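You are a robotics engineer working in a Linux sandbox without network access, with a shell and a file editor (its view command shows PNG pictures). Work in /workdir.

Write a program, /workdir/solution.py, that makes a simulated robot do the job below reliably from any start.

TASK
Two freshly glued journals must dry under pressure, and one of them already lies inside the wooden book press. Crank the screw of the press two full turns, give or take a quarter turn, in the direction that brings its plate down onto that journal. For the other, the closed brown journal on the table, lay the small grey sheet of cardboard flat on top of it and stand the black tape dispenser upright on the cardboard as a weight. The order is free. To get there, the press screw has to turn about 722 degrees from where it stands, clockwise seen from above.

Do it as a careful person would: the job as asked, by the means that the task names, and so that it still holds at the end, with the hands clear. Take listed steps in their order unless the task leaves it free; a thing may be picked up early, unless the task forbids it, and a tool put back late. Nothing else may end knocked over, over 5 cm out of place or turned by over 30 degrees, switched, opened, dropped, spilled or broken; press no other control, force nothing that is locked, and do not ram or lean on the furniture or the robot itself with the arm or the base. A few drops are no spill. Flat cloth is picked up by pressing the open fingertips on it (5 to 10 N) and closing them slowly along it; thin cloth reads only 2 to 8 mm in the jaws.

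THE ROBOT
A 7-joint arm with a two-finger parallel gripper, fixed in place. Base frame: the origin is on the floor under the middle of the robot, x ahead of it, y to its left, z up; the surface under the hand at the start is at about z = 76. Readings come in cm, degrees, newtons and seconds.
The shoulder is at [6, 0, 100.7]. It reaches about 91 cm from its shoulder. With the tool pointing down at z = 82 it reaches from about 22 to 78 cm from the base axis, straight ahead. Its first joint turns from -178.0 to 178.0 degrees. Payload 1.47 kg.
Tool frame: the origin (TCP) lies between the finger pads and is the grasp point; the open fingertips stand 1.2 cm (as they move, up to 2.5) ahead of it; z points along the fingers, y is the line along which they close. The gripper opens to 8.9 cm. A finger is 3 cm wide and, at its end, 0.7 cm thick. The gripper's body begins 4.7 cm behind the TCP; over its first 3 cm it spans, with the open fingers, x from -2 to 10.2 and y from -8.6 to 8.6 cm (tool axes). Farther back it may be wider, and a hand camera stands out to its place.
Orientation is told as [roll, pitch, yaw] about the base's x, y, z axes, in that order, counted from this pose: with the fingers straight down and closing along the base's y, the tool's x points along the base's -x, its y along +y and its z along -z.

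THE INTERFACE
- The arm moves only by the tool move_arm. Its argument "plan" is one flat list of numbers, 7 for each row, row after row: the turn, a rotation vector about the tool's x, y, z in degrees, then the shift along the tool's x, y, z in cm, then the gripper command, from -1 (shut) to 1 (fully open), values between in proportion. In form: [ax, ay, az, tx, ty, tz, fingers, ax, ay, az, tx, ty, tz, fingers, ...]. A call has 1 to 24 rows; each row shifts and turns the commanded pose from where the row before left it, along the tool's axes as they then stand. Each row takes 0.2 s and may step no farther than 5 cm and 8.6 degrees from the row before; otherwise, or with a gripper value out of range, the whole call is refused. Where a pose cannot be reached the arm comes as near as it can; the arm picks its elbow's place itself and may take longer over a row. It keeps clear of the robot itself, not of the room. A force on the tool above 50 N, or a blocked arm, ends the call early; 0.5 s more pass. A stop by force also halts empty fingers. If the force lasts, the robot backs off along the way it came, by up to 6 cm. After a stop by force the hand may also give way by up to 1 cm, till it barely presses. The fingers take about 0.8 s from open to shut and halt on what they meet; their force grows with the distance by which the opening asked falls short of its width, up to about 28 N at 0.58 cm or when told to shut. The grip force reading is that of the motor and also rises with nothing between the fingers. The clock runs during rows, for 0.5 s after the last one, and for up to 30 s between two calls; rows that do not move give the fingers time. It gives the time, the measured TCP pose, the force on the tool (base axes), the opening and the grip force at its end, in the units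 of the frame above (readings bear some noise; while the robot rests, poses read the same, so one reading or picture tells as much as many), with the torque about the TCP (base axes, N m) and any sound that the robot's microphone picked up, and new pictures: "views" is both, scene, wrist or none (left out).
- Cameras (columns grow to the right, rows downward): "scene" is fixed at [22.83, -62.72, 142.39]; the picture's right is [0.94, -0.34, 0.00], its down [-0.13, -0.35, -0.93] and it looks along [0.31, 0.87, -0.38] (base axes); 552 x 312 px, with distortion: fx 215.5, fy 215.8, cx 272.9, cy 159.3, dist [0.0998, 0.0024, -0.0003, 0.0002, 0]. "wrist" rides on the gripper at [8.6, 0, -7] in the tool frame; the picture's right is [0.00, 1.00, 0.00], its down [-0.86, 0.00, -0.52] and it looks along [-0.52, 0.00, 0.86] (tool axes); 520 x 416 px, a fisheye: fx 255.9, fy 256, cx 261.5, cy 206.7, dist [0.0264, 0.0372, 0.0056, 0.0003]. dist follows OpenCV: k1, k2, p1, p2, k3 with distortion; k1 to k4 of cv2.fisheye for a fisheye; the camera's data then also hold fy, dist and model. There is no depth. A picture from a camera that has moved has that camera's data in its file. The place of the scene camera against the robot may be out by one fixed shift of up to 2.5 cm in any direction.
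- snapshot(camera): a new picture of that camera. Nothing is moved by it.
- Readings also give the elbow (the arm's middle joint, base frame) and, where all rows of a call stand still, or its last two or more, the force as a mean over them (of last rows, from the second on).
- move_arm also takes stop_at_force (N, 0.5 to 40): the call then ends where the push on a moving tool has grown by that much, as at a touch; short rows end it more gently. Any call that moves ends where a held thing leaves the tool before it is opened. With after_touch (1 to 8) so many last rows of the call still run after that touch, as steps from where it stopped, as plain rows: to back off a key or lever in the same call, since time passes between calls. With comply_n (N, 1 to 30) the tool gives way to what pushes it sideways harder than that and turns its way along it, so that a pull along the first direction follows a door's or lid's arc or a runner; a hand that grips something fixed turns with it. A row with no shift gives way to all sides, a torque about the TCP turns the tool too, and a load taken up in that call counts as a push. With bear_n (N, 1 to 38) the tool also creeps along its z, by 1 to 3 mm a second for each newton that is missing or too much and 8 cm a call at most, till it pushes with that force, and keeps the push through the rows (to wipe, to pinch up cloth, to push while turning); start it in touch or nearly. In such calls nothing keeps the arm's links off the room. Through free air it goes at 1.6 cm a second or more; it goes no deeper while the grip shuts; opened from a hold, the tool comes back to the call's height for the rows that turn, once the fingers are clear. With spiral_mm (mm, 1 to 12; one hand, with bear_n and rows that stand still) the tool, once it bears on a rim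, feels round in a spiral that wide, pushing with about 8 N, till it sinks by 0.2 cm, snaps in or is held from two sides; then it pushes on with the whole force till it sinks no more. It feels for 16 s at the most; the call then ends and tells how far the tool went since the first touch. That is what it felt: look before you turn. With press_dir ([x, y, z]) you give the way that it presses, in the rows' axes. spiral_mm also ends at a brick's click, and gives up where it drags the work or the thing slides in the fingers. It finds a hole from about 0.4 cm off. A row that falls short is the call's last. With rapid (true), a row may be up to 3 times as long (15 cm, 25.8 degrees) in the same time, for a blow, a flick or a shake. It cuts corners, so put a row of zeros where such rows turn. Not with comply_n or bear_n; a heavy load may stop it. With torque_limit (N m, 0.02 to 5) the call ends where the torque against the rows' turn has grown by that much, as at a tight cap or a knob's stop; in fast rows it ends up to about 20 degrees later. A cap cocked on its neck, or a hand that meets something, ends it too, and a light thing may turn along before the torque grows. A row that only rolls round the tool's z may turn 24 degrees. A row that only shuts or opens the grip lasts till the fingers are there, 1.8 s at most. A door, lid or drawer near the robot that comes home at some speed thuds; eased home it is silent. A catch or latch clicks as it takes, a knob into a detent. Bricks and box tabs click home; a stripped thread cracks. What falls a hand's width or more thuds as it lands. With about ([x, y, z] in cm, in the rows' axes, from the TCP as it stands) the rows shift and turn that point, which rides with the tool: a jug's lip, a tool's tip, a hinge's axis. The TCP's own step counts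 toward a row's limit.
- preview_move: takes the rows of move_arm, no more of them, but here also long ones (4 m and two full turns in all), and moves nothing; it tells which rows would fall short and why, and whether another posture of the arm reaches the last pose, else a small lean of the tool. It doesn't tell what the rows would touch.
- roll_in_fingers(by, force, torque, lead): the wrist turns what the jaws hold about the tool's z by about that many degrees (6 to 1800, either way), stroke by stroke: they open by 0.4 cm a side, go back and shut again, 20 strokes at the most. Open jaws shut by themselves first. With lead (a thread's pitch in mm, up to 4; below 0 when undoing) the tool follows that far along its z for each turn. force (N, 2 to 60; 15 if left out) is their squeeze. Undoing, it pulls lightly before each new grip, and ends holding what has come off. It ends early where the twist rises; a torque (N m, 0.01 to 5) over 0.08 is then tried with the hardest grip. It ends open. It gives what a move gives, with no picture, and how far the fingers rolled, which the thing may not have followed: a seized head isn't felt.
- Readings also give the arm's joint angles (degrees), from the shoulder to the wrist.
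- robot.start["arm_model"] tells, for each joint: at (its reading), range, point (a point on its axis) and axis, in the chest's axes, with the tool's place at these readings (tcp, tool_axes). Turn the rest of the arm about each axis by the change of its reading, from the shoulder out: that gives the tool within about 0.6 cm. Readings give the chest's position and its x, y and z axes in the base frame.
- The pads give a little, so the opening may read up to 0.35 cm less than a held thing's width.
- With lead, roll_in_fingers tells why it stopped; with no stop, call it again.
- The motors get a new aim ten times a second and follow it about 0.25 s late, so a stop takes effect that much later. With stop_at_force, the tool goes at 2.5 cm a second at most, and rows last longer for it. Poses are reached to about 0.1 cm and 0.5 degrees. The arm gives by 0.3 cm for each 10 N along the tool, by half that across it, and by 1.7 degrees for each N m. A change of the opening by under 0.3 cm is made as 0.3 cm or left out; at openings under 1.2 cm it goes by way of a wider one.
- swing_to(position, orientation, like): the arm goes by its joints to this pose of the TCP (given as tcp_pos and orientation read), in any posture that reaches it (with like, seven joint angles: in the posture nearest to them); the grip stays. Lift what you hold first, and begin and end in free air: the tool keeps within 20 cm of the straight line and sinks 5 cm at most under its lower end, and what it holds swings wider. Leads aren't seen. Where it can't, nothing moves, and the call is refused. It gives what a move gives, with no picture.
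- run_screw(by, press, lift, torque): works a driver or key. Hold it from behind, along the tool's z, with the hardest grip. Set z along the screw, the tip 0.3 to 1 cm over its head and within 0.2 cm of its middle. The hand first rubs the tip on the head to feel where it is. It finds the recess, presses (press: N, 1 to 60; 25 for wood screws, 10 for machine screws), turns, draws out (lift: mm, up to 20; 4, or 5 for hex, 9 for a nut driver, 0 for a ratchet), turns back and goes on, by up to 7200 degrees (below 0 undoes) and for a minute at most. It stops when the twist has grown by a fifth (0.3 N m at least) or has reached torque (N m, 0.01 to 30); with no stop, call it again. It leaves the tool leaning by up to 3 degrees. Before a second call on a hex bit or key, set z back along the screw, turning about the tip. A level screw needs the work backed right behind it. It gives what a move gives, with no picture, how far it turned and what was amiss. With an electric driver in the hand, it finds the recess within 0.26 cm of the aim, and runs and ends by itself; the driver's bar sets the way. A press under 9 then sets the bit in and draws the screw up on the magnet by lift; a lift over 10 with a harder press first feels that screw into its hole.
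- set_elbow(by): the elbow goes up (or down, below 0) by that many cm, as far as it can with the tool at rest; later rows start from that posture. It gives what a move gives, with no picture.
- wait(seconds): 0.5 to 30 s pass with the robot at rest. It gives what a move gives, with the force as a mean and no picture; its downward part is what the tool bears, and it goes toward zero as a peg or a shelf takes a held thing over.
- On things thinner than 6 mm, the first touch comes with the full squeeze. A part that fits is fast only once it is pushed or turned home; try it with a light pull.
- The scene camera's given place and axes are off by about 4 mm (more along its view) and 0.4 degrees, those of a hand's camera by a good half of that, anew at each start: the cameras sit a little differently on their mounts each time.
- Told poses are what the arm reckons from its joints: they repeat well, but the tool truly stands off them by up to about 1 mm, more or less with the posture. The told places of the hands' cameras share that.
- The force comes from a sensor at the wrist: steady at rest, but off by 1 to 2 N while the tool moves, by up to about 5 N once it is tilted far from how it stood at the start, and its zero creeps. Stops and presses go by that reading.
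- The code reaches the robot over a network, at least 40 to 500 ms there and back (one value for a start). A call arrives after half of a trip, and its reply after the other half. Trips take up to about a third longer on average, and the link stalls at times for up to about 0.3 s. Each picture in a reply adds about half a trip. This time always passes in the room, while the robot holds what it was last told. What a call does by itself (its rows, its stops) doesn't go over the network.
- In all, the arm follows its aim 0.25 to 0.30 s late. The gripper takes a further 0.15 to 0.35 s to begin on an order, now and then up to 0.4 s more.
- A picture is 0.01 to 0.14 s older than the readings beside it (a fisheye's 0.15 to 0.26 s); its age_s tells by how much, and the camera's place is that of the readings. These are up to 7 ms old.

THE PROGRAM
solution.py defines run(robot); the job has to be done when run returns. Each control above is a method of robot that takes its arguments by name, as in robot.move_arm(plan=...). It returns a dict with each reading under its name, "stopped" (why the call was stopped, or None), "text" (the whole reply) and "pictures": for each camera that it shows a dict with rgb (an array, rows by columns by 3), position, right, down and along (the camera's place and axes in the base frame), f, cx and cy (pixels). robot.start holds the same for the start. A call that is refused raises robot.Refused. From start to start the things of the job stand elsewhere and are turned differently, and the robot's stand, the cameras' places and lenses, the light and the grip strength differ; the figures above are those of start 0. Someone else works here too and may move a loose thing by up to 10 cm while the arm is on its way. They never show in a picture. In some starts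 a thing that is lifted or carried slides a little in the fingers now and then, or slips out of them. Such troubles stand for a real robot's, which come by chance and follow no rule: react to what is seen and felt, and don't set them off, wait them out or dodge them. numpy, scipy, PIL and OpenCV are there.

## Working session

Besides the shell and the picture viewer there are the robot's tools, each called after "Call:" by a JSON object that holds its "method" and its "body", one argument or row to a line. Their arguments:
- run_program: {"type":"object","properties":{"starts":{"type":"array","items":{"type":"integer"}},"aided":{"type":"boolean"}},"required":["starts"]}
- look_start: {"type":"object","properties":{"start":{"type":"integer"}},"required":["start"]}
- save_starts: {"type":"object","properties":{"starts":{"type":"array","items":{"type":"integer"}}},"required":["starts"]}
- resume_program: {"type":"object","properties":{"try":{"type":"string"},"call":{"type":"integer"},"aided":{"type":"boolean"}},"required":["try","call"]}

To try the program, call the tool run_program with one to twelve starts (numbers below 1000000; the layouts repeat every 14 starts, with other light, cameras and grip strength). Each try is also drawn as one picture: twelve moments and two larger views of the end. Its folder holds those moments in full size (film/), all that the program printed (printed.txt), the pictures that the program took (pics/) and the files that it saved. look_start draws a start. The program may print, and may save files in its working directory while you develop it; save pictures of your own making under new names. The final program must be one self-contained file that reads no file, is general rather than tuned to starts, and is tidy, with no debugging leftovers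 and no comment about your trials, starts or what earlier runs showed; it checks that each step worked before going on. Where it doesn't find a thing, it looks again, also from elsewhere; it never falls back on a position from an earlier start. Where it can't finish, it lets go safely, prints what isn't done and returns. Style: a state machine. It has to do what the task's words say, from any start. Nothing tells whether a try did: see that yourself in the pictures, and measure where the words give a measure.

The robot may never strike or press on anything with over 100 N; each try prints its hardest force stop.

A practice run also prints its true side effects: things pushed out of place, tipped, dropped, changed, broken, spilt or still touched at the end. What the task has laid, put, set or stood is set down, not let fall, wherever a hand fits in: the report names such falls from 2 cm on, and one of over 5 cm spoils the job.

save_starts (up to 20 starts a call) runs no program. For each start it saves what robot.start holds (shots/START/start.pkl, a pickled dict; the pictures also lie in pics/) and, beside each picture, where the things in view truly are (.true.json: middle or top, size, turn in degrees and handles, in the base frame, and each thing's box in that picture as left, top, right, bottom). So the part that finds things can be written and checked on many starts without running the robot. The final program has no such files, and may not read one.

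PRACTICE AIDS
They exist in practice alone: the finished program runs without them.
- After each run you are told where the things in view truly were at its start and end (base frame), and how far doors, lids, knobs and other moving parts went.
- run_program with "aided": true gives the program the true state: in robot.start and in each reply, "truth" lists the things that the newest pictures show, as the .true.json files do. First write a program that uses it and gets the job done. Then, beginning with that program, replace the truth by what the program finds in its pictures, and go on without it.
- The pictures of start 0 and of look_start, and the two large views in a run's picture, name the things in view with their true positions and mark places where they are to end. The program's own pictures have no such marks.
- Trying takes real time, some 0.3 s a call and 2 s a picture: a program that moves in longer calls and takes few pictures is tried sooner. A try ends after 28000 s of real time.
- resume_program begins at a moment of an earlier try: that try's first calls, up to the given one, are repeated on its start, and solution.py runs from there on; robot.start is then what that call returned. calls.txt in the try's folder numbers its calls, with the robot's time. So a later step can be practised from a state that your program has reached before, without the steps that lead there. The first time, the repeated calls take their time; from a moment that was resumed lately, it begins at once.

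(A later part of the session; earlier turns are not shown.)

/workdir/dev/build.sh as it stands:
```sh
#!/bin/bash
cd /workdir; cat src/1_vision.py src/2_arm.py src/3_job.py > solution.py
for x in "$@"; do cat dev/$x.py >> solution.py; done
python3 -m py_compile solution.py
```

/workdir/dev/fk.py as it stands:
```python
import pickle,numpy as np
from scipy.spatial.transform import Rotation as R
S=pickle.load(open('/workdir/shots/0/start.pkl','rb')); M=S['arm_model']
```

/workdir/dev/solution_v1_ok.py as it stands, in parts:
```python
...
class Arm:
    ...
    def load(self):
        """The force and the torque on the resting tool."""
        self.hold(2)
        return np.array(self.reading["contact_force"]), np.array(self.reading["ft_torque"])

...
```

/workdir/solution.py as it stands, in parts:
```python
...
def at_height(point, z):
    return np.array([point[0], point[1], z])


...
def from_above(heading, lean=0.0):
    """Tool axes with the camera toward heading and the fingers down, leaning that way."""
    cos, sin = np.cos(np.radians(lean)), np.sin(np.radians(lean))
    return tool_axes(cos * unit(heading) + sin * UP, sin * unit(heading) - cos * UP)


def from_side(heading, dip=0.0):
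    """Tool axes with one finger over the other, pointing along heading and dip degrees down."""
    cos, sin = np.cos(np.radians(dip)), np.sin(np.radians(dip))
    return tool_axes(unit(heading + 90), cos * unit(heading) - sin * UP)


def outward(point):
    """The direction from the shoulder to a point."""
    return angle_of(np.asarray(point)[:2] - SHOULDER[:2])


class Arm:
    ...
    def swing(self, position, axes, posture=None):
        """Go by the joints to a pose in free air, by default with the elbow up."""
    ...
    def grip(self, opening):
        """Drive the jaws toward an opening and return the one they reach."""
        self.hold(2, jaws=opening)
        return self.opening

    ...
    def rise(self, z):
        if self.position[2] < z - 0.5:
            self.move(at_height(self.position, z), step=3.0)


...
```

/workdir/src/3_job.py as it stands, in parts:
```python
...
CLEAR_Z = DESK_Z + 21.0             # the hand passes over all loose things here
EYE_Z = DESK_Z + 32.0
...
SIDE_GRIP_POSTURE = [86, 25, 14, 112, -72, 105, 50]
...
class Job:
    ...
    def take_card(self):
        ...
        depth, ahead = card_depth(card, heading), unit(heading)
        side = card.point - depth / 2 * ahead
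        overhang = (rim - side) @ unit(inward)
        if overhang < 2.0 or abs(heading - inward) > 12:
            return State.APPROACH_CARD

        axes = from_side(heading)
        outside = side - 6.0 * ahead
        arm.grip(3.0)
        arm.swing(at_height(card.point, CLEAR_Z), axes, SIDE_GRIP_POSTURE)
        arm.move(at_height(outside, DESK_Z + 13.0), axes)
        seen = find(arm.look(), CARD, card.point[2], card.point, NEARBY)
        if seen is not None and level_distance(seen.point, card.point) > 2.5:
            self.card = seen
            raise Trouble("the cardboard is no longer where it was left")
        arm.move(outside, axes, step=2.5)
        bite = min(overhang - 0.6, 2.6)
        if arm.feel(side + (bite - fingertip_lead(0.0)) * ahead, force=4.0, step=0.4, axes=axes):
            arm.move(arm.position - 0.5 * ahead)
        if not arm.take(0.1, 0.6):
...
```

```bash
cd /workdir && cat >> dev/fk.py <<'E'
def fk(q):
    T=np.eye(4)
    for a,p,x,at in zip(q,M['point'],M['axis'],M['at']):
        r=R.from_rotvec(np.array(x)/np.linalg.norm(x)*(a-at),degrees=True).as_matrix(); A=np.eye(4); A[:3,:3]=r; A[:3,3]=np.array(p)-r@p; T=T@A
    return T[:3,:3]@M['tcp']+T[:3,3]+S['chest position']
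E
python3 - <<'E'
exec(open('/workdir/dev/fk.py').read())
import glob
for d in sorted(glob.glob('/workdir/runs/01[1-9]_*/pics.pkl')):
    P=pickle.load(open(d,'rb'))
    for (n,a),(m,b) in zip(P,P[1:]):
        if abs(b['orientation'][0]-90)<3 and abs(b['tcp_pos'][2]-89)<1:
            print(d.split('/')[-2],n,np.round(a['tcp_pos']),np.round(a['joint angles']),'->',np.round(b['tcp_pos']),np.round(b['joint angles']))
E
```

```text
011_start0 70 [20. 47. 99.] [-41.  17. 118. 126. -21.  49.  15.] -> [11. 53. 89.] [101.  48.  15.  94. -80. 112.  55.]
011_start1 58 [25. 44. 99.] [112. -13. -43. 128. -13.  48.  10.] -> [15. 50. 89.] [ 96.  42.  15. 105. -81. 108.  59.]
011_start2 69 [20. 41. 99.] [ 44. -21.  25. 136.  13.  48. -10.] -> [10. 47. 89.] [100.  43.  17. 103. -74. 114.  61.]
011_start3 58 [22. 38. 99.] [ 23. -29.  39. 138.  26.  52. -20.] -> [11. 44. 89.] [ 99.  38.  20. 113. -73. 112.  65.]
011_start4 95 [22. 39. 99.] [ 49. -23.  17. 139.  10.  48.  -7.] -> [15. 47. 89.] [ 96.  39.  16. 111. -78. 108.  62.]
011_start5 77 [25. 41. 99.] [ 48. -16.  16. 133.   6.  47.  -5.] -> [15. 47. 89.] [ 96.  38.  16. 112. -79. 107.  62.]
011_start6 58 [22. 38. 99.] [ 14. -35.  47. 138.  33.  56. -26.] -> [10. 44. 89.] [100.  37.  19. 114. -73. 112.  65.]
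012_start10 152 [19. 41. 99.] [ 55. -20.  16. 137.   8.  47.  -6.] -> [10. 47. 89.] [102.  41.  16. 106. -74. 112.  61.]
012_start11 60 [20. 41. 99.] [ 47. -20.  22. 136.  10.  48.  -8.] -> [11. 47. 89.] [100.  40.  16. 108. -75. 111.  62.]
012_start12 60 [20. 41. 99.] [ 84. -18. -12. 136.  -5.  47.   4.] -> [10. 47. 89.] [101.  41.  18. 107. -75. 112.  62.]
012_start13 61 [22. 41. 99.] [ 40. -19.  27. 135.  12.  48.  -9.] -> [11. 47. 89.] [100.  40.  18. 108. -76. 112.  62.]
012_start7 60 [21. 41. 99.] [ 54. -18.  14. 136.   7.  47.  -5.] -> [10. 46. 89.] [101.  40.  17. 109. -74. 111.  63.]
012_start8 60 [20. 41. 99.] [ 50. -20.  20. 136.  10.  47.  -8.] -> [10. 47. 89.] [102.  41.  17. 107. -75. 112.  62.]
012_start9 61 [24. 38. 99.] [ 66. -20.  -2. 138.  -1.  48.   1.] -> [16. 44. 89.] [ 94.  34.  17. 119. -78. 107.  65.]
013_start14 74 [19. 46. 99.] [ 45. -12.  28. 129.   8.  46.  -6.] -> [10. 50. 89.] [100.  45.  17. 100. -77. 113.  58.]
013_start15 73 [24. 41. 99.] [ 40. -17.  24. 134.  10.  47.  -7.] -> [15. 47. 89.] [ 95.  38.  17. 112. -79. 108.  62.]
013_start16 60 [20. 38. 99.] [ 74. -24.  -4. 141.  -3.  48.   3.] -> [10. 44. 89.] [100.  38.  19. 114. -73. 112.  65.]
013_start17 60 [21. 41. 99.] [ 58. -18.  11. 136.   5.  47.  -3.] -> [10. 47. 89.] [101.  41.  18. 108. -75. 112.  62.]
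013_start18 71 [24. 41. 99.] [ 56. -16.   9. 134.   4.  46.  -3.] -> [15. 47. 89.] [ 96.  38.  16. 111. -78. 108.  62.]
013_start19 60 [24. 47. 99.] [ 48.  -5.  20. 123.   3.  46.  -2.] -> [15. 53. 89.] [ 96.  46.  14.  98. -83. 108.  56.]
013_start20 60 [22. 38. 99.] [ 56. -23.  11. 140.   6.  48.  -5.] -> [10. 44. 89.] [102.  37.  18. 114. -72. 111.  65.]
013_start21 60 [21. 41. 99.] [ 53. -18.  16. 135.   7.  47.  -6.] -> [ 9. 47. 89.] [102.  40.  17. 108. -74. 112.  62.]
013_start22 73 [20. 41. 99.] [ 29. -24.  39. 136.  21.  50. -17.] -> [10. 47. 89.] [100.  41.  18. 107. -75. 113.  62.]
013_start23 60 [24. 38. 99.] [ 68. -20.  -2. 138.  -2.  47.   1.] -> [15. 44. 89.] [ 96.  34.  16. 120. -77. 106.  66.]
013_start24 71 [20. 41. 99.] [ 61. -19.  10. 137.   5.  47.  -4.] -> [10. 47. 89.] [101.  41.  17. 107. -75. 112.  62.]
013_start25 60 [20. 38. 99.] [ 47. -26.  21. 141.  14.  49. -11.] -> [11. 44. 89.] [ 99.  37.  19. 114. -74. 111.  65.]
014_start28 60 [20. 41. 99.] [ 35. -22.  33. 136.  17.  49. -13.] -> [11. 46. 89.] [100.  40.  18. 110. -76. 112.  63.]
014_start28 96 [20. 41. 99.] [ 48. -20.  22. 137.  11.  48.  -8.] -> [10. 47. 89.] [101.  41.  18. 107. -75. 112.  62.]
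014_start29 63 [24. 41. 99.] [ 48. -16.  17. 133.   7.  47.  -5.] -> [15. 47. 89.] [ 95.  39.  18. 111. -78. 109.  62.]
014_start29 101 [23. 38. 99.] [ 41. -23.  23. 139.  13.  49. -10.] -> [14. 44. 89.] [ 96.  35.  18. 117. -76. 109.  66.]
014_start30 60 [19. 38. 99.] [ 75. -25.  -4. 142.  -3.  48.   3.] -> [10. 44. 89.] [101.  38.  19. 113. -72. 112.  65.]
014_start30 136 [19. 41. 99.] [ 49. -20.  22. 137.  11.  48.  -8.] -> [10. 47. 89.] [101.  41.  17. 106. -74. 112.  62.]
014_start31 97 [22. 41. 99.] [ 52. -18.  16. 135.   7.  47.  -6.] -> [10. 47. 89.] [101.  40.  17. 108. -75. 112.  63.]
014_start31 163 [22. 41. 99.] [ 49. -18.  19. 135.   9.  47.  -7.] -> [10. 47. 89.] [101.  41.  17. 107. -75. 112.  62.]
014_start32 60 [25. 44. 99.] [ 59.  -9.   8. 128.   2.  46.  -1.] -> [15. 50. 89.] [ 96.  42.  15. 104. -80. 108.  59.]
014_start32 166 [24. 41. 99.] [ 44. -17.  21. 134.   8.  47.  -6.] -> [15. 47. 89.] [ 95.  38.  17. 112. -79. 108.  62.]
014_start33 60 [24. 41. 99.] [ 49. -16.  16. 133.   6.  47.  -5.] -> [15. 47. 89.] [ 96.  38.  16. 112. -78. 108.  62.]
014_start34 60 [22. 38. 99.] [ 56. -23.  11. 140.   6.  48.  -4.] -> [11. 44. 89.] [100.  36.  18. 115. -73. 110.  65.]
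014_start35 60 [22. 41. 99.] [ 53. -18.  15. 135.   8.  47.  -6.] -> [10. 47. 89.] [101.  40.  16. 108. -75. 111.  62.]
017_start29 63 [24. 41. 99.] [ 48. -17.  18. 134.   8.  47.  -6.] -> [15. 47. 89.] [ 96.  39.  16. 110. -78. 109.  62.]
017_start29 103 [23. 38. 99.] [ 41. -23.  23. 139.  12.  48.  -9.] -> [14. 44. 89.] [ 96.  35.  19. 118. -76. 109.  66.]
017_start31 62 [22. 38. 99.] [ 58. -23.   9. 140.   5.  48.  -4.] -> [11. 44. 89.] [100.  38.  19. 114. -73. 112.  65.]
017_start31 118 [22. 41. 99.] [ 46. -18.  22. 135.  10.  48.  -8.] -> [10. 47. 89.] [ 98.  41.  20. 109. -76. 113.  63.]
017_start33 73 [24. 38. 99.] [ 46. -22.  17. 138.   9.  48.  -7.] -> [16. 44. 89.] [ 95.  35.  17. 118. -77. 108.  65.]
017_start33 142 [24. 38. 99.] [ 40. -23.  23. 138.  12.  48. -10.] -> [15. 44. 89.] [ 95.  35.  18. 119. -77. 108.  66.]
017_start35 62 [22. 41. 99.] [ 55. -18.  13. 135.   6.  47.  -4.] -> [11. 47. 89.] [ 99.  41.  19. 107. -76. 113.  62.]
017_start36 62 [20. 41. 99.] [ 50. -20.  20. 136.  10.  48.  -7.] -> [10. 47. 89.] [ 99.  42.  19. 106. -76. 113.  62.]
017_start37 62 [24. 38. 99.] [ 67. -20.  -2. 138.  -2.  47.   1.] -> [15. 44. 89.] [ 94.  34.  18. 119. -78. 107.  65.]
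017_start38 64 [20. 41. 99.] [ 61. -19.   9. 137.   4.  47.  -3.] -> [11. 47. 89.] [ 99.  40.  19. 108. -76. 112.  62.]
017_start38 113 [18. 41. 99.] [ 34. -25.  36. 137.  20.  50. -16.] -> [10. 47. 89.] [ 99.  40.  19. 108. -76. 112.  63.]
017_start39 62 [18. 40. 99.] [ 48. -23.  22. 139.  13.  49. -10.] -> [11. 44. 89.] [ 98.  37.  20. 115. -74. 112.  66.]
017_start39 117 [20. 41. 99.] [ 88. -20. -15. 137.  -7.  47.   6.] -> [10. 47. 89.] [100.  41.  18. 106. -75. 112.  62.]
019_start108 74 [20. 44. 99.] [ 61. -14.  11. 132.   3.  46.  -2.] -> [10. 50. 89.] [101.  43.  16. 104. -78. 111.  60.]
```

```bash
cd /workdir && cat >> dev/fk.py <<'E'
def fk6(q):
    T=np.eye(4)
    for a,p,x,at in zip(q,M['point'],M['axis'],M['at']):
        r=R.from_rotvec(np.array(x)/np.linalg.norm(x)*(a-at),degrees=True).as_matrix(); A=np.eye(4); A[:3,:3]=r; A[:3,3]=np.array(p)-r@p; T=T@A
    return T[:3,:3]@M['tcp']+T[:3,3]+S['chest position'], T[:3,:3]@np.array(M['tool_axes']).T
from scipy.optimize import least_squares
def ik(p,A,like):
    def f(q):
        a,B=fk6(q); return np.r_[a-p,R.from_matrix(B.T@A).as_rotvec(degrees=True),0.003*(q-like)]
    return least_squares(f,np.array(like,float)).x
E
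python3 - <<'E'
exec(open('/workdir/dev/fk.py').read())
import sys; sys.path.insert(0,'/workdir')
import solution as s
for y in (44,50,56):
  for z in (97,99,103):
    g=ik(np.array([21.7,y,z]),s.from_side(1.0),s.SIDE_GRIP_POSTURE)
    out=[]
    for j3 in (-45,-20,0,20,45):
        eye=np.array([21.7,y-3,108]); ax=s.from_above(s.outward(eye),15)
        eye=np.array([21.7,y,108]); ax=s.from_above(s.outward(eye),15)
        q0=ik(eye-ax@s.CAMERA_MOUNT,ax,[72-j3,-15,j3,132,j3/3,46,0])
        path=np.array([fk(q0+t*(g-q0)) for t in np.linspace(0,1,30)])
        d=path[-1]-path[0]; d/=np.linalg.norm(d); o=path-path[0]; dev=np.linalg.norm(o-np.outer(o@d,d),axis=1).max()
        out.append((round(q0[2]),round(min(path[0,2],path[-1,2])-path[:,2].min(),1),round(dev,1)))
    print(y,z,np.round(g),[tuple(map(float,o)) for o in out])
E
```

```text
44 97 [ 88.  19.  16. 126. -83. 101.  56.] [(-33.0, 1.0, 5.7), (-16.0, 3.6, 7.3), (-1.0, 4.9, 8.4), (15.0, 5.3, 8.9), (32.0, 4.9, 8.8)]
44 99 [ 88.  16.  16. 127. -83. 101.  54.] [(-33.0, 2.5, 5.4), (-16.0, 5.0, 6.5), (-1.0, 6.2, 7.2), (15.0, 6.6, 7.4), (32.0, 6.1, 7.0)]
44 103 [ 88.  11.  16. 127. -83. 101.  48.] [(-33.0, 1.6, 5.0), (-16.0, 3.8, 5.0), (-1.0, 4.9, 5.0), (15.0, 5.2, 4.9), (32.0, 4.8, 4.8)]
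50 97 [ 89.  28.  14. 114. -86. 102.  52.] [(-40.0, 1.2, 5.2), (-19.0, 4.1, 7.4), (0.0, 5.3, 8.5), (19.0, 5.7, 8.9), (40.0, 5.0, 8.5)]
50 99 [ 89.  25.  14. 114. -86. 102.  49.] [(-40.0, 2.7, 4.8), (-19.0, 5.4, 6.5), (0.0, 6.5, 7.3), (19.0, 6.8, 7.5), (40.0, 6.2, 6.9)]
50 103 [ 88.  21.  15. 114. -86. 102.  45.] [(-40.0, 1.8, 4.2), (-19.0, 4.1, 4.6), (0.0, 5.1, 4.8), (19.0, 5.4, 4.7), (40.0, 4.6, 4.6)]
56 97 [ 91.  37.  12.  99. -88. 101.  46.] [(-44.0, 2.6, 5.6), (-19.0, 4.7, 7.5), (1.0, 5.5, 8.3), (21.0, 5.9, 8.7), (47.0, 5.5, 8.4)]
56 99 [ 91.  34.  12. 100. -88. 102.  44.] [(-44.0, 4.0, 4.9), (-19.0, 5.9, 6.6), (1.0, 6.7, 7.3), (21.0, 7.0, 7.6), (47.0, 6.5, 7.4)]
56 103 [ 90.  30.  12.  99. -88. 102.  40.] [(-44.0, 2.9, 3.5), (-19.0, 4.6, 4.3), (1.0, 5.3, 4.8), (21.0, 5.4, 5.1), (47.0, 4.7, 5.2)]
```

```bash
cd /workdir && python3 - <<'E'
exec(open('/workdir/dev/fk.py').read())
import sys; sys.path.insert(0,'/workdir')
import solution as s
for x in (21.7,29):
 for y in (44,56):
  for z0 in (104,108,112):
    g=ik(np.array([x,y,97]),s.from_side(1.0),s.SIDE_GRIP_POSTURE)
    out=[]
    for j3 in (-45,-20,0,20,45):
        eye=np.array([x,y,108]); ax=s.from_above(s.outward(eye),15); p=eye-ax@s.CAMERA_MOUNT; p[2]=z0
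        q0=ik(p,ax,[72-j3,-15,j3,132,j3/3,46,0])
        path=np.array([fk(q0+t*(g-q0)) for t in np.linspace(0,1,30)])
        d=path[-1]-path[0]; d/=np.linalg.norm(d); o=path-path[0]; dev=np.linalg.norm(o-np.outer(o@d,d),axis=1).max()
        out.append((round(q0[2]),round(min(path[0,2],path[-1,2])-path[:,2].min(),1),round(dev,1)))
    print(x,y,z0,[tuple(map(float,o)) for o in out])
E
grep -n "swing" src/3_job.py; sed -n 318,350p src/3_job.py
```

```text
21.7 44 104 [(-31.0, 0.0, 5.5), (-15.0, 0.6, 7.5), (-1.0, 1.9, 9.0), (14.0, 2.5, 10.0), (30.0, 2.1, 10.7)]
21.7 44 108 [(-29.0, 0.0, 5.0), (-15.0, 0.0, 6.9), (-1.0, 0.1, 8.4), (14.0, 0.6, 9.6), (29.0, 0.4, 10.7)]
21.7 44 112 [(-29.0, 0.0, 4.4), (-14.0, 0.0, 6.3), (-1.0, 0.0, 7.7), (13.0, 0.0, 9.0), (28.0, 0.0, 10.4)]
21.7 56 104 [(-44.0, 0.0, 5.6), (-19.0, 1.6, 7.5), (1.0, 2.7, 8.4), (21.0, 3.2, 8.9), (46.0, 3.1, 8.9)]
21.7 56 108 [(-43.0, 0.0, 5.2), (-19.0, 0.0, 7.0), (1.0, 0.8, 7.8), (21.0, 1.4, 8.4), (46.0, 1.5, 8.8)]
21.7 56 112 [(-43.0, 0.0, 4.9), (-19.0, 0.0, 6.5), (1.0, 0.0, 7.4), (21.0, 0.2, 8.0), (46.0, 0.5, 8.7)]
29 44 104 [(-37.0, 0.0, 5.7), (-20.0, 0.7, 7.8), (-4.0, 2.1, 9.3), (13.0, 2.7, 10.3), (31.0, 2.5, 11.0)]
29 44 108 [(-36.0, 0.0, 5.2), (-20.0, 0.0, 7.2), (-4.0, 0.1, 8.7), (12.0, 0.7, 9.8), (30.0, 0.7, 10.9)]
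29 44 112 [(-35.0, 0.0, 4.7), (-19.0, 0.0, 6.6), (-4.0, 0.0, 8.1), (12.0, 0.0, 9.3), (29.0, 0.0, 10.7)]
29 56 104 [(-47.0, 0.1, 6.9), (-22.0, 1.7, 8.1), (-2.0, 2.6, 8.7), (18.0, 3.1, 9.1), (43.0, 3.4, 9.2)]
29 56 108 [(-47.0, 0.0, 6.5), (-22.0, 0.0, 7.6), (-2.0, 0.7, 8.2), (18.0, 1.3, 8.6), (43.0, 1.7, 8.8)]
29 56 112 [(-47.0, 0.0, 6.3), (-22.0, 0.0, 7.2), (-2.0, 0.0, 7.8), (18.0, 0.0, 8.2), (43.0, 0.5, 8.5)]
250:        arm.swing(*REST)
258:            self.arm.swing(*REST)
264:        self.arm.swing(*REST)
381:        Over each half turn the hand swings by half of the crank's angle, so that
382:        a pad always pushes the handle; then it swings back about the handle.
554:        arm.swing(at_height(card.point, CLEAR_Z), axes, SIDE_GRIP_POSTURE)
            view.hide(dispenser.spread(DISPENSER_BOX))
        if dispenser is not None and self.overlap(dispenser, DISPENSER_SIZE) > TOUCHING:
            card = find(view, COVERED_CARD, STACK_Z, self.journal.point, 5.0)
        else:
            card = self.sight_card(view, centre, reach)
        if card is not None:
            view.hide(card.spread(outline(CARD_SIZE + 0.4)))
        journal = find(view, JOURNAL, JOURNAL_Z, centre, reach)
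        self.journal, self.by_journal = journal or self.journal, (card, dispenser)
        return journal

    def journal_has_moved(self):
        """Whether bare desk shows where the journal lay."""
        return self.arm.look().share(self.journal.spread(patch(JOURNAL_SIZE - 2.0, step=0.5)), WOOD) > 0.04

    def locate(self, sight, last, name):
        """A thing's Place as seen from right above it, and that View."""
        def guesses():
            yield last
            for wide_view, spot in self.wide_views():
                yield sight(wide_view, spot, ANYWHERE)

        for place in guesses():
            for _ in range(3):
                if place is None:
                    break
                guess, view = place, self.look_over(place.point)
                place = sight(view, guess.point)
                if place is not None and level_distance(place.point, guess.point) < 4.0:
                    return place, view
        raise Trouble(f"the {name} is not to be seen")

    # The press
```

```bash
cd /workdir && python3 - <<'E'
p='src/3_job.py'; s=open(p).read()
a="""        arm.grip(3.0)
        arm.swing(at_height(card.point, CLEAR_Z), axes, SIDE_GRIP_POSTURE)
"""
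b="""        arm.grip(3.0)
        arm.rise(EYE_Z)                     # the tool sinks as it swings onto its side
        arm.swing(at_height(card.point, CLEAR_Z), axes, SIDE_GRIP_POSTURE)
"""
assert s.count(a)==1; open(p,'w').write(s.replace(a,b))
E
dev/build.sh && python3 - <<'E'
import ast,re,collections
src=open('/workdir/solution.py').read(); t=ast.parse(src)
words=collections.Counter(re.findall(r'[A-Za-z_]\w*',src))
names=set()
for n in ast.walk(t):
    if isinstance(n,(ast.FunctionDef,ast.ClassDef)): names.add(n.name)
    elif isinstance(n,ast.Name) and isinstance(n.ctx,ast.Store): names.add(n.id)
    elif isinstance(n,ast.alias): names.add(n.asname or n.name)
    elif isinstance(n,ast.arg): names.add(n.arg)
print('once only:',[n for n in names if words[n]==1])
print('longest line',max(map(len,src.splitlines())),'lines',len(src.splitlines()))
E
grep -nE "open\(|pickle|truth|trial|start [0-9]|earlier|debug" solution.py
```

```text
once only: ['recover', 'set_dispenser', 'lay_card', 'approach_card', 'inspect_stack', 'slide_card', 'take_dispenser', 'centre_card', 'turn_crank', 'read_crank', 'pull_card_off', 'take_card']
longest line 118 lines 1219
```

Call:
{"method": "run_program", "body": {
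  "starts": [210,211,212,213,214,215,216,217,218,219,220,221]
}}

```text
start 210: the program ran to its end; ended at 300 s after 128 calls; force stops 0; side effects: none; picture: runs/020_start210/film.png
truly, at the start (base frame, cm): press screw middle [74.9, 0.8, 98.9], turned to 1278.0 degrees (shut 0.0, open 2925.0); grey board middle [50.4, 28.7, 76.1], turned -87.0 degrees; sewn journal middle [29.3, 23.3, 76.9], turned -89.0 degrees; tape dispenser middle [39.9, 3.4, 79.6], turned -106.0 degrees
truly, at the end (base frame, cm): press screw middle [73.9, 0.7, 97.4], turned to 1955.3 degrees (shut 0.0, open 2925.0); grey board middle [29.2, 23.4, 78.3], turned -89.0 degrees; sewn journal middle [29.3, 23.3, 76.9], turned -89.0 degrees; tape dispenser middle [28.6, 23.5, 82.0], turned -178.0 degrees
truly, parts that move: press screw turns from 0 (shut) to 2925 (open) degrees: 1278 at the start, 1278 to 1955.3 on the way, 1955.3 at the end; press platen slides from 0 (shut) to 65 (open) mm: 28.4 at the start, 28.4 to 43.5 on the way, 43.5 at the end; fifth signature turns from 0 (shut) to 175 (open) degrees: -0 at the start, -0 to -0 on the way, -0 at the end; fourth signature turns from 0 (shut) to 175 (open) degrees: -0 at the start, -0 to -0 on the way, -0 at the end; third signature turns from 0 (shut) to 175 (open) degrees: -0 at the start, -0 to -0 on the way, -0 at the end; second signature turns from 0 (shut) to 175 (open) degrees: -0 at the start, -0 to -0 on the way, -0 at the end; brown journal front board turns from 0 (shut) to 175 (open) degrees: -0 at the start, -0 to -0 on the way, -0 at the end
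SET_DISPENSER: stopped in row 11: the held thing left the tool; the commanded pose is now the measured one
Done: the screw went 677 degrees, and the brown journal is weighted.

start 211: the program ran to its end; ended at 274 s after 111 calls; force stops 0; side effects: none; picture: runs/020_start211/film.png
truly, at the start (base frame, cm): press screw middle [79.9, 0.8, 98.9], turned to 1278.0 degrees (shut 0.0, open 2925.0); grey board middle [57.6, 38.0, 76.1], turned -89.0 degrees; sewn journal middle [43.3, 6.5, 76.9], turned -86.0 degrees; tape dispenser middle [48.2, -13.2, 79.6], turned 65.0 degrees; brown journal front board middle [43.3, 6.4, 78.1], turned to -0.0 degrees (shut 0.0, open 175.0)
truly, at the end (base frame, cm): press screw middle [78.9, 0.8, 97.4], turned to 1956.2 degrees (shut 0.0, open 2925.0); grey board middle [43.4, 6.2, 78.3], turned -85.0 degrees; sewn journal middle [43.3, 6.5, 76.9], turned -86.0 degrees; tape dispenser middle [43.0, 6.2, 82.0], turned -174.0 degrees; brown journal front board middle [43.3, 6.4, 78.1], turned to -0.0 degrees (shut 0.0, open 175.0)
truly, parts that move: press screw turns from 0 (shut) to 2925 (open) degrees: 1278 at the start, 1278 to 1956.2 on the way, 1956.2 at the end; brown journal front board turns from 0 (shut) to 175 (open) degrees: -0 at the start, -0 to -0 on the way, -0 at the end; press platen slides from 0 (shut) to 65 (open) mm: 28.4 at the start, 28.4 to 43.5 on the way, 43.5 at the end; fifth signature turns from 0 (shut) to 175 (open) degrees: -0 at the start, -0 to -0 on the way, -0 at the end; fourth signature turns from 0 (shut) to 175 (open) degrees: -0 at the start, -0 to -0 on the way, -0 at the end; third signature turns from 0 (shut) to 175 (open) degrees: -0 at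 the start, -0 to -0 on the way, -0 at the end; second signature turns from 0 (shut) to 175 (open) degrees: -0 at the start, -0 to -0 on the way, -0 at the end
Done: the screw went 679 degrees, and the brown journal is weighted.

start 212: the program ran to its end; ended at 284 s after 111 calls; force stops 0; side effects: none; picture: runs/020_start212/film.png
truly, at the start (base frame, cm): press screw middle [74.9, 0.8, 98.9], turned to 1278.0 degrees (shut 0.0, open 2925.0); grey board middle [51.7, 28.6, 76.1], turned -138.0 degrees; sewn journal middle [43.0, 9.0, 76.9], turned -90.0 degrees; tape dispenser middle [30.1, -7.9, 79.6], turned -149.0 degrees
truly, at the end (base frame, cm): press screw middle [73.9, 0.8, 97.4], turned to 1955.4 degrees (shut 0.0, open 2925.0); grey board middle [42.8, 9.0, 78.3], turned 90.0 degrees; sewn journal middle [43.0, 9.0, 76.9], turned -90.0 degrees; tape dispenser middle [42.5, 9.1, 82.0], turned -180.0 degrees; brown journal front board middle [43.0, 8.9, 78.1], turned to -0.0 degrees (shut 0.0, open 175.0)
truly, parts that move: press screw turns from 0 (shut) to 2925 (open) degrees: 1278 at the start, 1278 to 1955.4 on the way, 1955.4 at the end; brown journal front board turns from 0 (shut) to 175 (open) degrees: -0 at the start, -0 to -0 on the way, -0 at the end; press platen slides from 0 (shut) to 65 (open) mm: 28.4 at the start, 28.4 to 43.5 on the way, 43.5 at the end; fifth signature turns from 0 (shut) to 175 (open) degrees: -0 at the start, -0 to -0 on the way, -0 at the end; fourth signature turns from 0 (shut) to 175 (open) degrees: -0 at the start, -0 to -0 on the way, -0 at the end; third signature turns from 0 (shut) to 175 (open) degrees: -0 at the start, -0 to -0 on the way, -0 at the end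; second signature turns from 0 (shut) to 175 (open) degrees: -0 at the start, -0 to -0 on the way, -0 at the end
Done: the screw went 678 degrees, and the brown journal is weighted.

start 213: the program ran to its end; ended at 287 s after 116 calls; force stops 0; side effects: none; picture: runs/020_start213/film.png
truly, at the start (base frame, cm): press screw middle [74.9, -4.2, 98.9], turned to 1278.0 degrees (shut 0.0, open 2925.0); grey board middle [50.3, 28.8, 76.1], turned 78.0 degrees; sewn journal middle [45.6, 7.9, 76.9], turned -173.0 degrees; tape dispenser middle [30.6, -13.2, 79.6], turned 70.0 degrees
truly, at the end (base frame, cm): press screw middle [74.0, -4.2, 97.4], turned to 1956.7 degrees (shut 0.0, open 2925.0); grey board middle [45.5, 8.1, 78.3], turned 7.0 degrees; sewn journal middle [45.7, 7.9, 76.9], turned -173.0 degrees; tape dispenser middle [45.6, 8.0, 82.0], turned 97.0 degrees; brown journal front board middle [45.6, 7.9, 78.1], turned to -0.0 degrees (shut 0.0, open 175.0)
truly, parts that move: press screw turns from 0 (shut) to 2925 (open) degrees: 1278 at the start, 1278 to 1956.8 on the way, 1956.7 at the end; brown journal front board turns from 0 (shut) to 175 (open) degrees: -0 at the start, -0 to -0 on the way, -0 at the end; press platen slides from 0 (shut) to 65 (open) mm: 28.4 at the start, 28.4 to 43.5 on the way, 43.5 at the end; fifth signature turns from 0 (shut) to 175 (open) degrees: -0 at the start, -0 to -0 on the way, -0 at the end; fourth signature turns from 0 (shut) to 175 (open) degrees: -0 at the start, -0 to -0 on the way, -0 at the end; second signature turns from 0 (shut) to 175 (open) degrees: -0 at the start, -0 to -0 on the way, -0 at the end; third signature turns from 0 (shut) to 175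 (open) degrees: -0 at the start, -0 to -0 on the way, -0 at the end
Done: the screw went 679 degrees, and the brown journal is weighted.

start 214: the program ran to its end; ended at 267 s after 112 calls; force stops 0; side effects: none; picture: runs/020_start214/film.png
truly, at the start (base frame, cm): press screw middle [79.9, 0.8, 98.9], turned to 1278.0 degrees (shut 0.0, open 2925.0); grey board middle [61.3, 35.3, 76.1], turned 171.0 degrees; sewn journal middle [35.8, 12.9, 76.9], turned 93.0 degrees; tape dispenser middle [34.1, -8.9, 79.6], turned -174.0 degrees
truly, at the end (base frame, cm): press screw middle [79.0, 0.8, 97.4], turned to 1957.4 degrees (shut 0.0, open 2925.0); grey board middle [35.3, 13.2, 78.3], turned 93.0 degrees; sewn journal middle [35.8, 12.9, 76.9], turned 93.0 degrees; tape dispenser middle [34.6, 13.6, 82.0], turned -176.0 degrees; brown journal front board middle [35.8, 13.0, 78.1], turned to -0.0 degrees (shut 0.0, open 175.0)
truly, parts that move: press screw turns from 0 (shut) to 2925 (open) degrees: 1278 at the start, 1276.5 to 1957.4 on the way, 1957.4 at the end; brown journal front board turns from 0 (shut) to 175 (open) degrees: -0 at the start, -0 to -0 on the way, -0 at the end; press platen slides from 0 (shut) to 65 (open) mm: 28.4 at the start, 28.4 to 43.5 on the way, 43.5 at the end; fifth signature turns from 0 (shut) to 175 (open) degrees: -0 at the start, -0 to -0 on the way, -0 at the end; fourth signature turns from 0 (shut) to 175 (open) degrees: -0 at the start, -0 to -0 on the way, -0 at the end; third signature turns from 0 (shut) to 175 (open) degrees: -0 at the start, -0 to -0 on the way, -0 at the end; second signature turns from 0 (shut) to 175 (open) degrees: -0 at the start, -0 to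 -0 on the way, -0 at the end
Done: the screw went 680 degrees, and the brown journal is weighted.

start 215: the program ran to its end; ended at 268 s after 111 calls; force stops 0; side effects: none; picture: runs/020_start215/film.png
truly, at the start (base frame, cm): press screw middle [79.9, 0.8, 98.9], turned to 1278.0 degrees (shut 0.0, open 2925.0); grey board middle [55.9, 39.2, 76.1], turned -70.0 degrees; sewn journal middle [36.5, 7.2, 76.9], turned 92.0 degrees; tape dispenser middle [38.0, -14.2, 79.6], turned 4.0 degrees
truly, at the end (base frame, cm): press screw middle [78.9, 0.7, 97.4], turned to 1953.9 degrees (shut 0.0, open 2925.0); grey board middle [36.2, 7.3, 78.3], turned -87.0 degrees; sewn journal middle [36.5, 7.2, 76.9], turned 92.0 degrees; tape dispenser middle [36.6, 7.3, 82.0], turned 2.0 degrees; brown journal front board middle [36.5, 7.3, 78.1], turned to -0.0 degrees (shut 0.0, open 175.0)
truly, parts that move: press screw turns from 0 (shut) to 2925 (open) degrees: 1278 at the start, 1278 to 1953.9 on the way, 1953.9 at the end; brown journal front board turns from 0 (shut) to 175 (open) degrees: -0 at the start, -0 to -0 on the way, -0 at the end; press platen slides from 0 (shut) to 65 (open) mm: 28.4 at the start, 28.4 to 43.4 on the way, 43.4 at the end; fifth signature turns from 0 (shut) to 175 (open) degrees: -0 at the start, -0 to -0 on the way, -0 at the end; fourth signature turns from 0 (shut) to 175 (open) degrees: -0 at the start, -0 to -0 on the way, -0 at the end; third signature turns from 0 (shut) to 175 (open) degrees: -0 at the start, -0 to -0 on the way, -0 at the end; second signature turns from 0 (shut) to 175 (open) degrees: -0 at the start, -0 to -0 on the way, -0 at the end
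Done: the screw went 676 degrees, and the brown journal is weighted.

start 216: the program ran to its end; ended at 273 s after 111 calls; force stops 0; side effects: none; picture: runs/020_start216/film.png
truly, at the start (base frame, cm): press screw middle [74.9, 0.8, 98.9], turned to 1278.0 degrees (shut 0.0, open 2925.0); grey board middle [50.5, 28.8, 76.1], turned 71.0 degrees; sewn journal middle [24.9, 8.7, 76.9], turned 177.0 degrees; tape dispenser middle [42.7, -0.3, 79.6], turned -108.0 degrees
truly, at the end (base frame, cm): press screw middle [74.0, 0.8, 97.4], turned to 1959.3 degrees (shut 0.0, open 2925.0); grey board middle [25.0, 9.0, 78.3], turned -2.0 degrees; sewn journal middle [24.9, 8.7, 76.9], turned 177.0 degrees; tape dispenser middle [25.2, 8.9, 82.0], turned -93.0 degrees
truly, parts that move: press screw turns from 0 (shut) to 2925 (open) degrees: 1278 at the start, 1278 to 1959.3 on the way, 1959.3 at the end; press platen slides from 0 (shut) to 65 (open) mm: 28.4 at the start, 28.4 to 43.5 on the way, 43.5 at the end; fifth signature turns from 0 (shut) to 175 (open) degrees: -0 at the start, -0 to -0 on the way, -0 at the end; fourth signature turns from 0 (shut) to 175 (open) degrees: -0 at the start, -0 to -0 on the way, -0 at the end; second signature turns from 0 (shut) to 175 (open) degrees: -0 at the start, -0 to -0 on the way, -0 at the end; brown journal front board turns from 0 (shut) to 175 (open) degrees: -0 at the start, -0 to -0 on the way, -0 at the end; third signature turns from 0 (shut) to 175 (open) degrees: -0 at the start, -0 to -0 on the way, -0 at the end
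Done: the screw went 682 degrees, and the brown journal is weighted.

start 217: the program ran to its end; ended at 280 s after 123 calls; force stops 0; side effects: none; picture: runs/020_start217/film.png
truly, at the start (base frame, cm): press screw middle [74.9, -4.2, 98.9], turned to 1278.0 degrees (shut 0.0, open 2925.0); grey board middle [53.8, 33.1, 76.1], turned -93.0 degrees; sewn journal middle [29.9, 8.5, 76.9], turned -6.0 degrees; tape dispenser middle [31.2, -11.0, 79.6], turned -12.0 degrees; brown journal front board middle [29.9, 8.5, 78.1], turned to -0.0 degrees (shut 0.0, open 175.0)
truly, at the end (base frame, cm): press screw middle [73.9, -4.2, 97.4], turned to 1956.6 degrees (shut 0.0, open 2925.0); grey board middle [29.7, 8.4, 78.3], turned 175.0 degrees; sewn journal middle [29.9, 8.5, 76.9], turned -6.0 degrees; tape dispenser middle [29.8, 8.2, 82.0], turned 84.0 degrees; brown journal front board middle [30.0, 8.5, 78.1], turned to -0.0 degrees (shut 0.0, open 175.0)
truly, parts that move: press screw turns from 0 (shut) to 2925 (open) degrees: 1278 at the start, 1278 to 1956.6 on the way, 1956.6 at the end; brown journal front board turns from 0 (shut) to 175 (open) degrees: -0 at the start, -0 to -0 on the way, -0 at the end; press platen slides from 0 (shut) to 65 (open) mm: 28.4 at the start, 28.4 to 43.5 on the way, 43.5 at the end; fifth signature turns from 0 (shut) to 175 (open) degrees: -0 at the start, -0 to -0 on the way, -0 at the end; fourth signature turns from 0 (shut) to 175 (open) degrees: -0 at the start, -0 to -0 on the way, -0 at the end; third signature turns from 0 (shut) to 175 (open) degrees: -0 at the start, -0 to -0 on the way, -0 at the end; second signature turns from 0 (shut) to 175 (open) degrees: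 -0 at the start, -0 to -0 on the way, -0 at the end
Done: the screw went 680 degrees, and the brown journal is weighted.

start 218: the program ran to its end; ended at 278 s after 122 calls; force stops 0; side effects: none; picture: runs/020_start218/film.png
truly, at the start (base frame, cm): press screw middle [74.9, 0.8, 98.9], turned to 1278.0 degrees (shut 0.0, open 2925.0); grey board middle [51.6, 37.5, 76.1], turned -70.0 degrees; sewn journal middle [35.2, 19.4, 76.9], turned 87.0 degrees; tape dispenser middle [38.1, -10.5, 79.6], turned -18.0 degrees
truly, at the end (base frame, cm): press screw middle [74.0, 0.8, 97.4], turned to 1957.1 degrees (shut 0.0, open 2925.0); grey board middle [35.0, 19.3, 78.3], turned -93.0 degrees; sewn journal middle [35.2, 19.4, 76.9], turned 87.0 degrees; tape dispenser middle [34.7, 19.3, 82.0], turned -3.0 degrees; brown journal front board middle [35.2, 19.5, 78.1], turned to -0.0 degrees (shut 0.0, open 175.0)
truly, parts that move: press screw turns from 0 (shut) to 2925 (open) degrees: 1278 at the start, 1276.6 to 1957.1 on the way, 1957.1 at the end; brown journal front board turns from 0 (shut) to 175 (open) degrees: -0 at the start, -0 to -0 on the way, -0 at the end; press platen slides from 0 (shut) to 65 (open) mm: 28.4 at the start, 28.4 to 43.5 on the way, 43.5 at the end; fifth signature turns from 0 (shut) to 175 (open) degrees: -0 at the start, -0 to -0 on the way, -0 at the end; fourth signature turns from 0 (shut) to 175 (open) degrees: -0 at the start, -0 to -0 on the way, -0 at the end; second signature turns from 0 (shut) to 175 (open) degrees: -0 at the start, -0 to -0 on the way, -0 at the end; third signature turns from 0 (shut) to 175 (open) degrees: -0 at the start, -0 to -0 on the way, -0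 at the end; cover spine turns from 90 (shut) to 0 (open) degrees: -0 at the start, -0 to -0 on the way, -0 at the end
Done: the screw went 679 degrees, and the brown journal is weighted.

start 219: the program ran to its end; ended at 294 s after 112 calls; force stops 0; side effects: none; picture: runs/020_start219/film.png
truly, at the start (base frame, cm): press screw middle [79.9, -9.2, 98.9], turned to 1278.0 degrees (shut 0.0, open 2925.0); grey board middle [56.9, 20.1, 76.1], turned 6.0 degrees; sewn journal middle [48.0, -1.0, 76.9], turned -90.0 degrees; tape dispenser middle [36.0, -20.4, 79.6], turned 1.0 degrees
truly, at the end (base frame, cm): press screw middle [79.0, -9.2, 97.4], turned to 1957.4 degrees (shut 0.0, open 2925.0); grey board middle [47.8, -1.1, 78.3], turned -90.0 degrees; sewn journal middle [48.0, -1.0, 76.9], turned -90.0 degrees; tape dispenser middle [47.8, -1.2, 82.0], turned -1.0 degrees; brown journal front board middle [48.0, -1.1, 78.1], turned to -0.0 degrees (shut 0.0, open 175.0)
truly, parts that move: press screw turns from 0 (shut) to 2925 (open) degrees: 1278 at the start, 1278 to 1957.4 on the way, 1957.4 at the end; brown journal front board turns from 0 (shut) to 175 (open) degrees: -0 at the start, -0 to -0 on the way, -0 at the end; press platen slides from 0 (shut) to 65 (open) mm: 28.4 at the start, 28.4 to 43.5 on the way, 43.5 at the end; fifth signature turns from 0 (shut) to 175 (open) degrees: -0 at the start, -0 to -0 on the way, -0 at the end; fourth signature turns from 0 (shut) to 175 (open) degrees: -0 at the start, -0 to -0 on the way, -0 at the end; third signature turns from 0 (shut) to 175 (open) degrees: -0 at the start, -0 to -0 on the way, -0 at the end; second signature turns from 0 (shut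) to 175 (open) degrees: -0 at the start, -0 to -0 on the way, -0 at the end
Done: the screw went 680 degrees, and the brown journal is weighted.

start 220: the program ran to its end; ended at 306 s after 111 calls; force stops 0; side effects: none; picture: runs/020_start220/film.png
truly, at the start (base frame, cm): press screw middle [74.9, 0.8, 98.9], turned to 1278.0 degrees (shut 0.0, open 2925.0); grey board middle [54.1, 32.8, 76.1], turned 174.0 degrees; sewn journal middle [28.7, 18.1, 76.9], turned 85.0 degrees; tape dispenser middle [41.7, -7.6, 79.6], turned -42.0 degrees
truly, at the end (base frame, cm): press screw middle [73.9, 0.7, 97.4], turned to 1954.3 degrees (shut 0.0, open 2925.0); grey board middle [28.9, 18.4, 78.3], turned 85.0 degrees; sewn journal middle [28.7, 18.1, 76.9], turned 85.0 degrees; tape dispenser middle [28.9, 18.1, 82.0], turned -6.0 degrees; brown journal front board middle [28.7, 18.2, 78.1], turned to -0.0 degrees (shut 0.0, open 175.0)
truly, parts that move: press screw turns from 0 (shut) to 2925 (open) degrees: 1278 at the start, 1277.1 to 1954.3 on the way, 1954.3 at the end; brown journal front board turns from 0 (shut) to 175 (open) degrees: -0 at the start, -0 to -0 on the way, -0 at the end; press platen slides from 0 (shut) to 65 (open) mm: 28.4 at the start, 28.4 to 43.4 on the way, 43.4 at the end; fifth signature turns from 0 (shut) to 175 (open) degrees: -0 at the start, -0 to -0 on the way, -0 at the end; fourth signature turns from 0 (shut) to 175 (open) degrees: -0 at the start, -0 to -0 on the way, -0 at the end; third signature turns from 0 (shut) to 175 (open) degrees: -0 at the start, -0 to -0 on the way, -0 at the end; second signature turns from 0 (shut) to 175 (open) degrees: -0 at the start, -0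 to -0 on the way, -0 at the end
Done: the screw went 676 degrees, and the brown journal is weighted.

start 221: the program ran to its end; ended at 282 s after 111 calls; force stops 0; side effects: none; picture: runs/020_start221/film.png
truly, at the start (base frame, cm): press screw middle [74.9, -4.2, 98.9], turned to 1278.0 degrees (shut 0.0, open 2925.0); grey board middle [52.4, 25.1, 76.1], turned -54.0 degrees; sewn journal middle [43.0, 4.0, 76.9], turned -90.0 degrees; tape dispenser middle [37.4, -9.3, 79.6], turned 3.0 degrees; brown journal front board middle [43.0, 3.9, 78.1], turned to -0.0 degrees (shut 0.0, open 175.0)
truly, at the end (base frame, cm): press screw middle [73.9, -4.3, 97.4], turned to 1954.9 degrees (shut 0.0, open 2925.0); grey board middle [42.9, 3.7, 78.3], turned -90.0 degrees; sewn journal middle [43.0, 4.0, 76.9], turned -90.0 degrees; tape dispenser middle [43.3, 3.3, 82.0], turned 1.0 degrees; brown journal front board middle [43.0, 3.9, 78.1], turned to -0.0 degrees (shut 0.0, open 175.0)
truly, parts that move: press screw turns from 0 (shut) to 2925 (open) degrees: 1278 at the start, 1277.9 to 1954.9 on the way, 1954.9 at the end; brown journal front board turns from 0 (shut) to 175 (open) degrees: -0 at the start, -0 to -0 on the way, -0 at the end; press platen slides from 0 (shut) to 65 (open) mm: 28.4 at the start, 28.4 to 43.4 on the way, 43.4 at the end; fifth signature turns from 0 (shut) to 175 (open) degrees: -0 at the start, -0 to -0 on the way, -0 at the end; fourth signature turns from 0 (shut) to 175 (open) degrees: -0 at the start, -0 to -0 on the way, -0 at the end; second signature turns from 0 (shut) to 175 (open) degrees: -0 at the start, -0 to -0 on the way, -0 at the end; third signature turns from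 0 (shut) to 175 (open) degrees: -0 at the start, -0 to -0 on the way, -0 at the end
Done: the screw went 677 degrees, and the brown journal is weighted.
```

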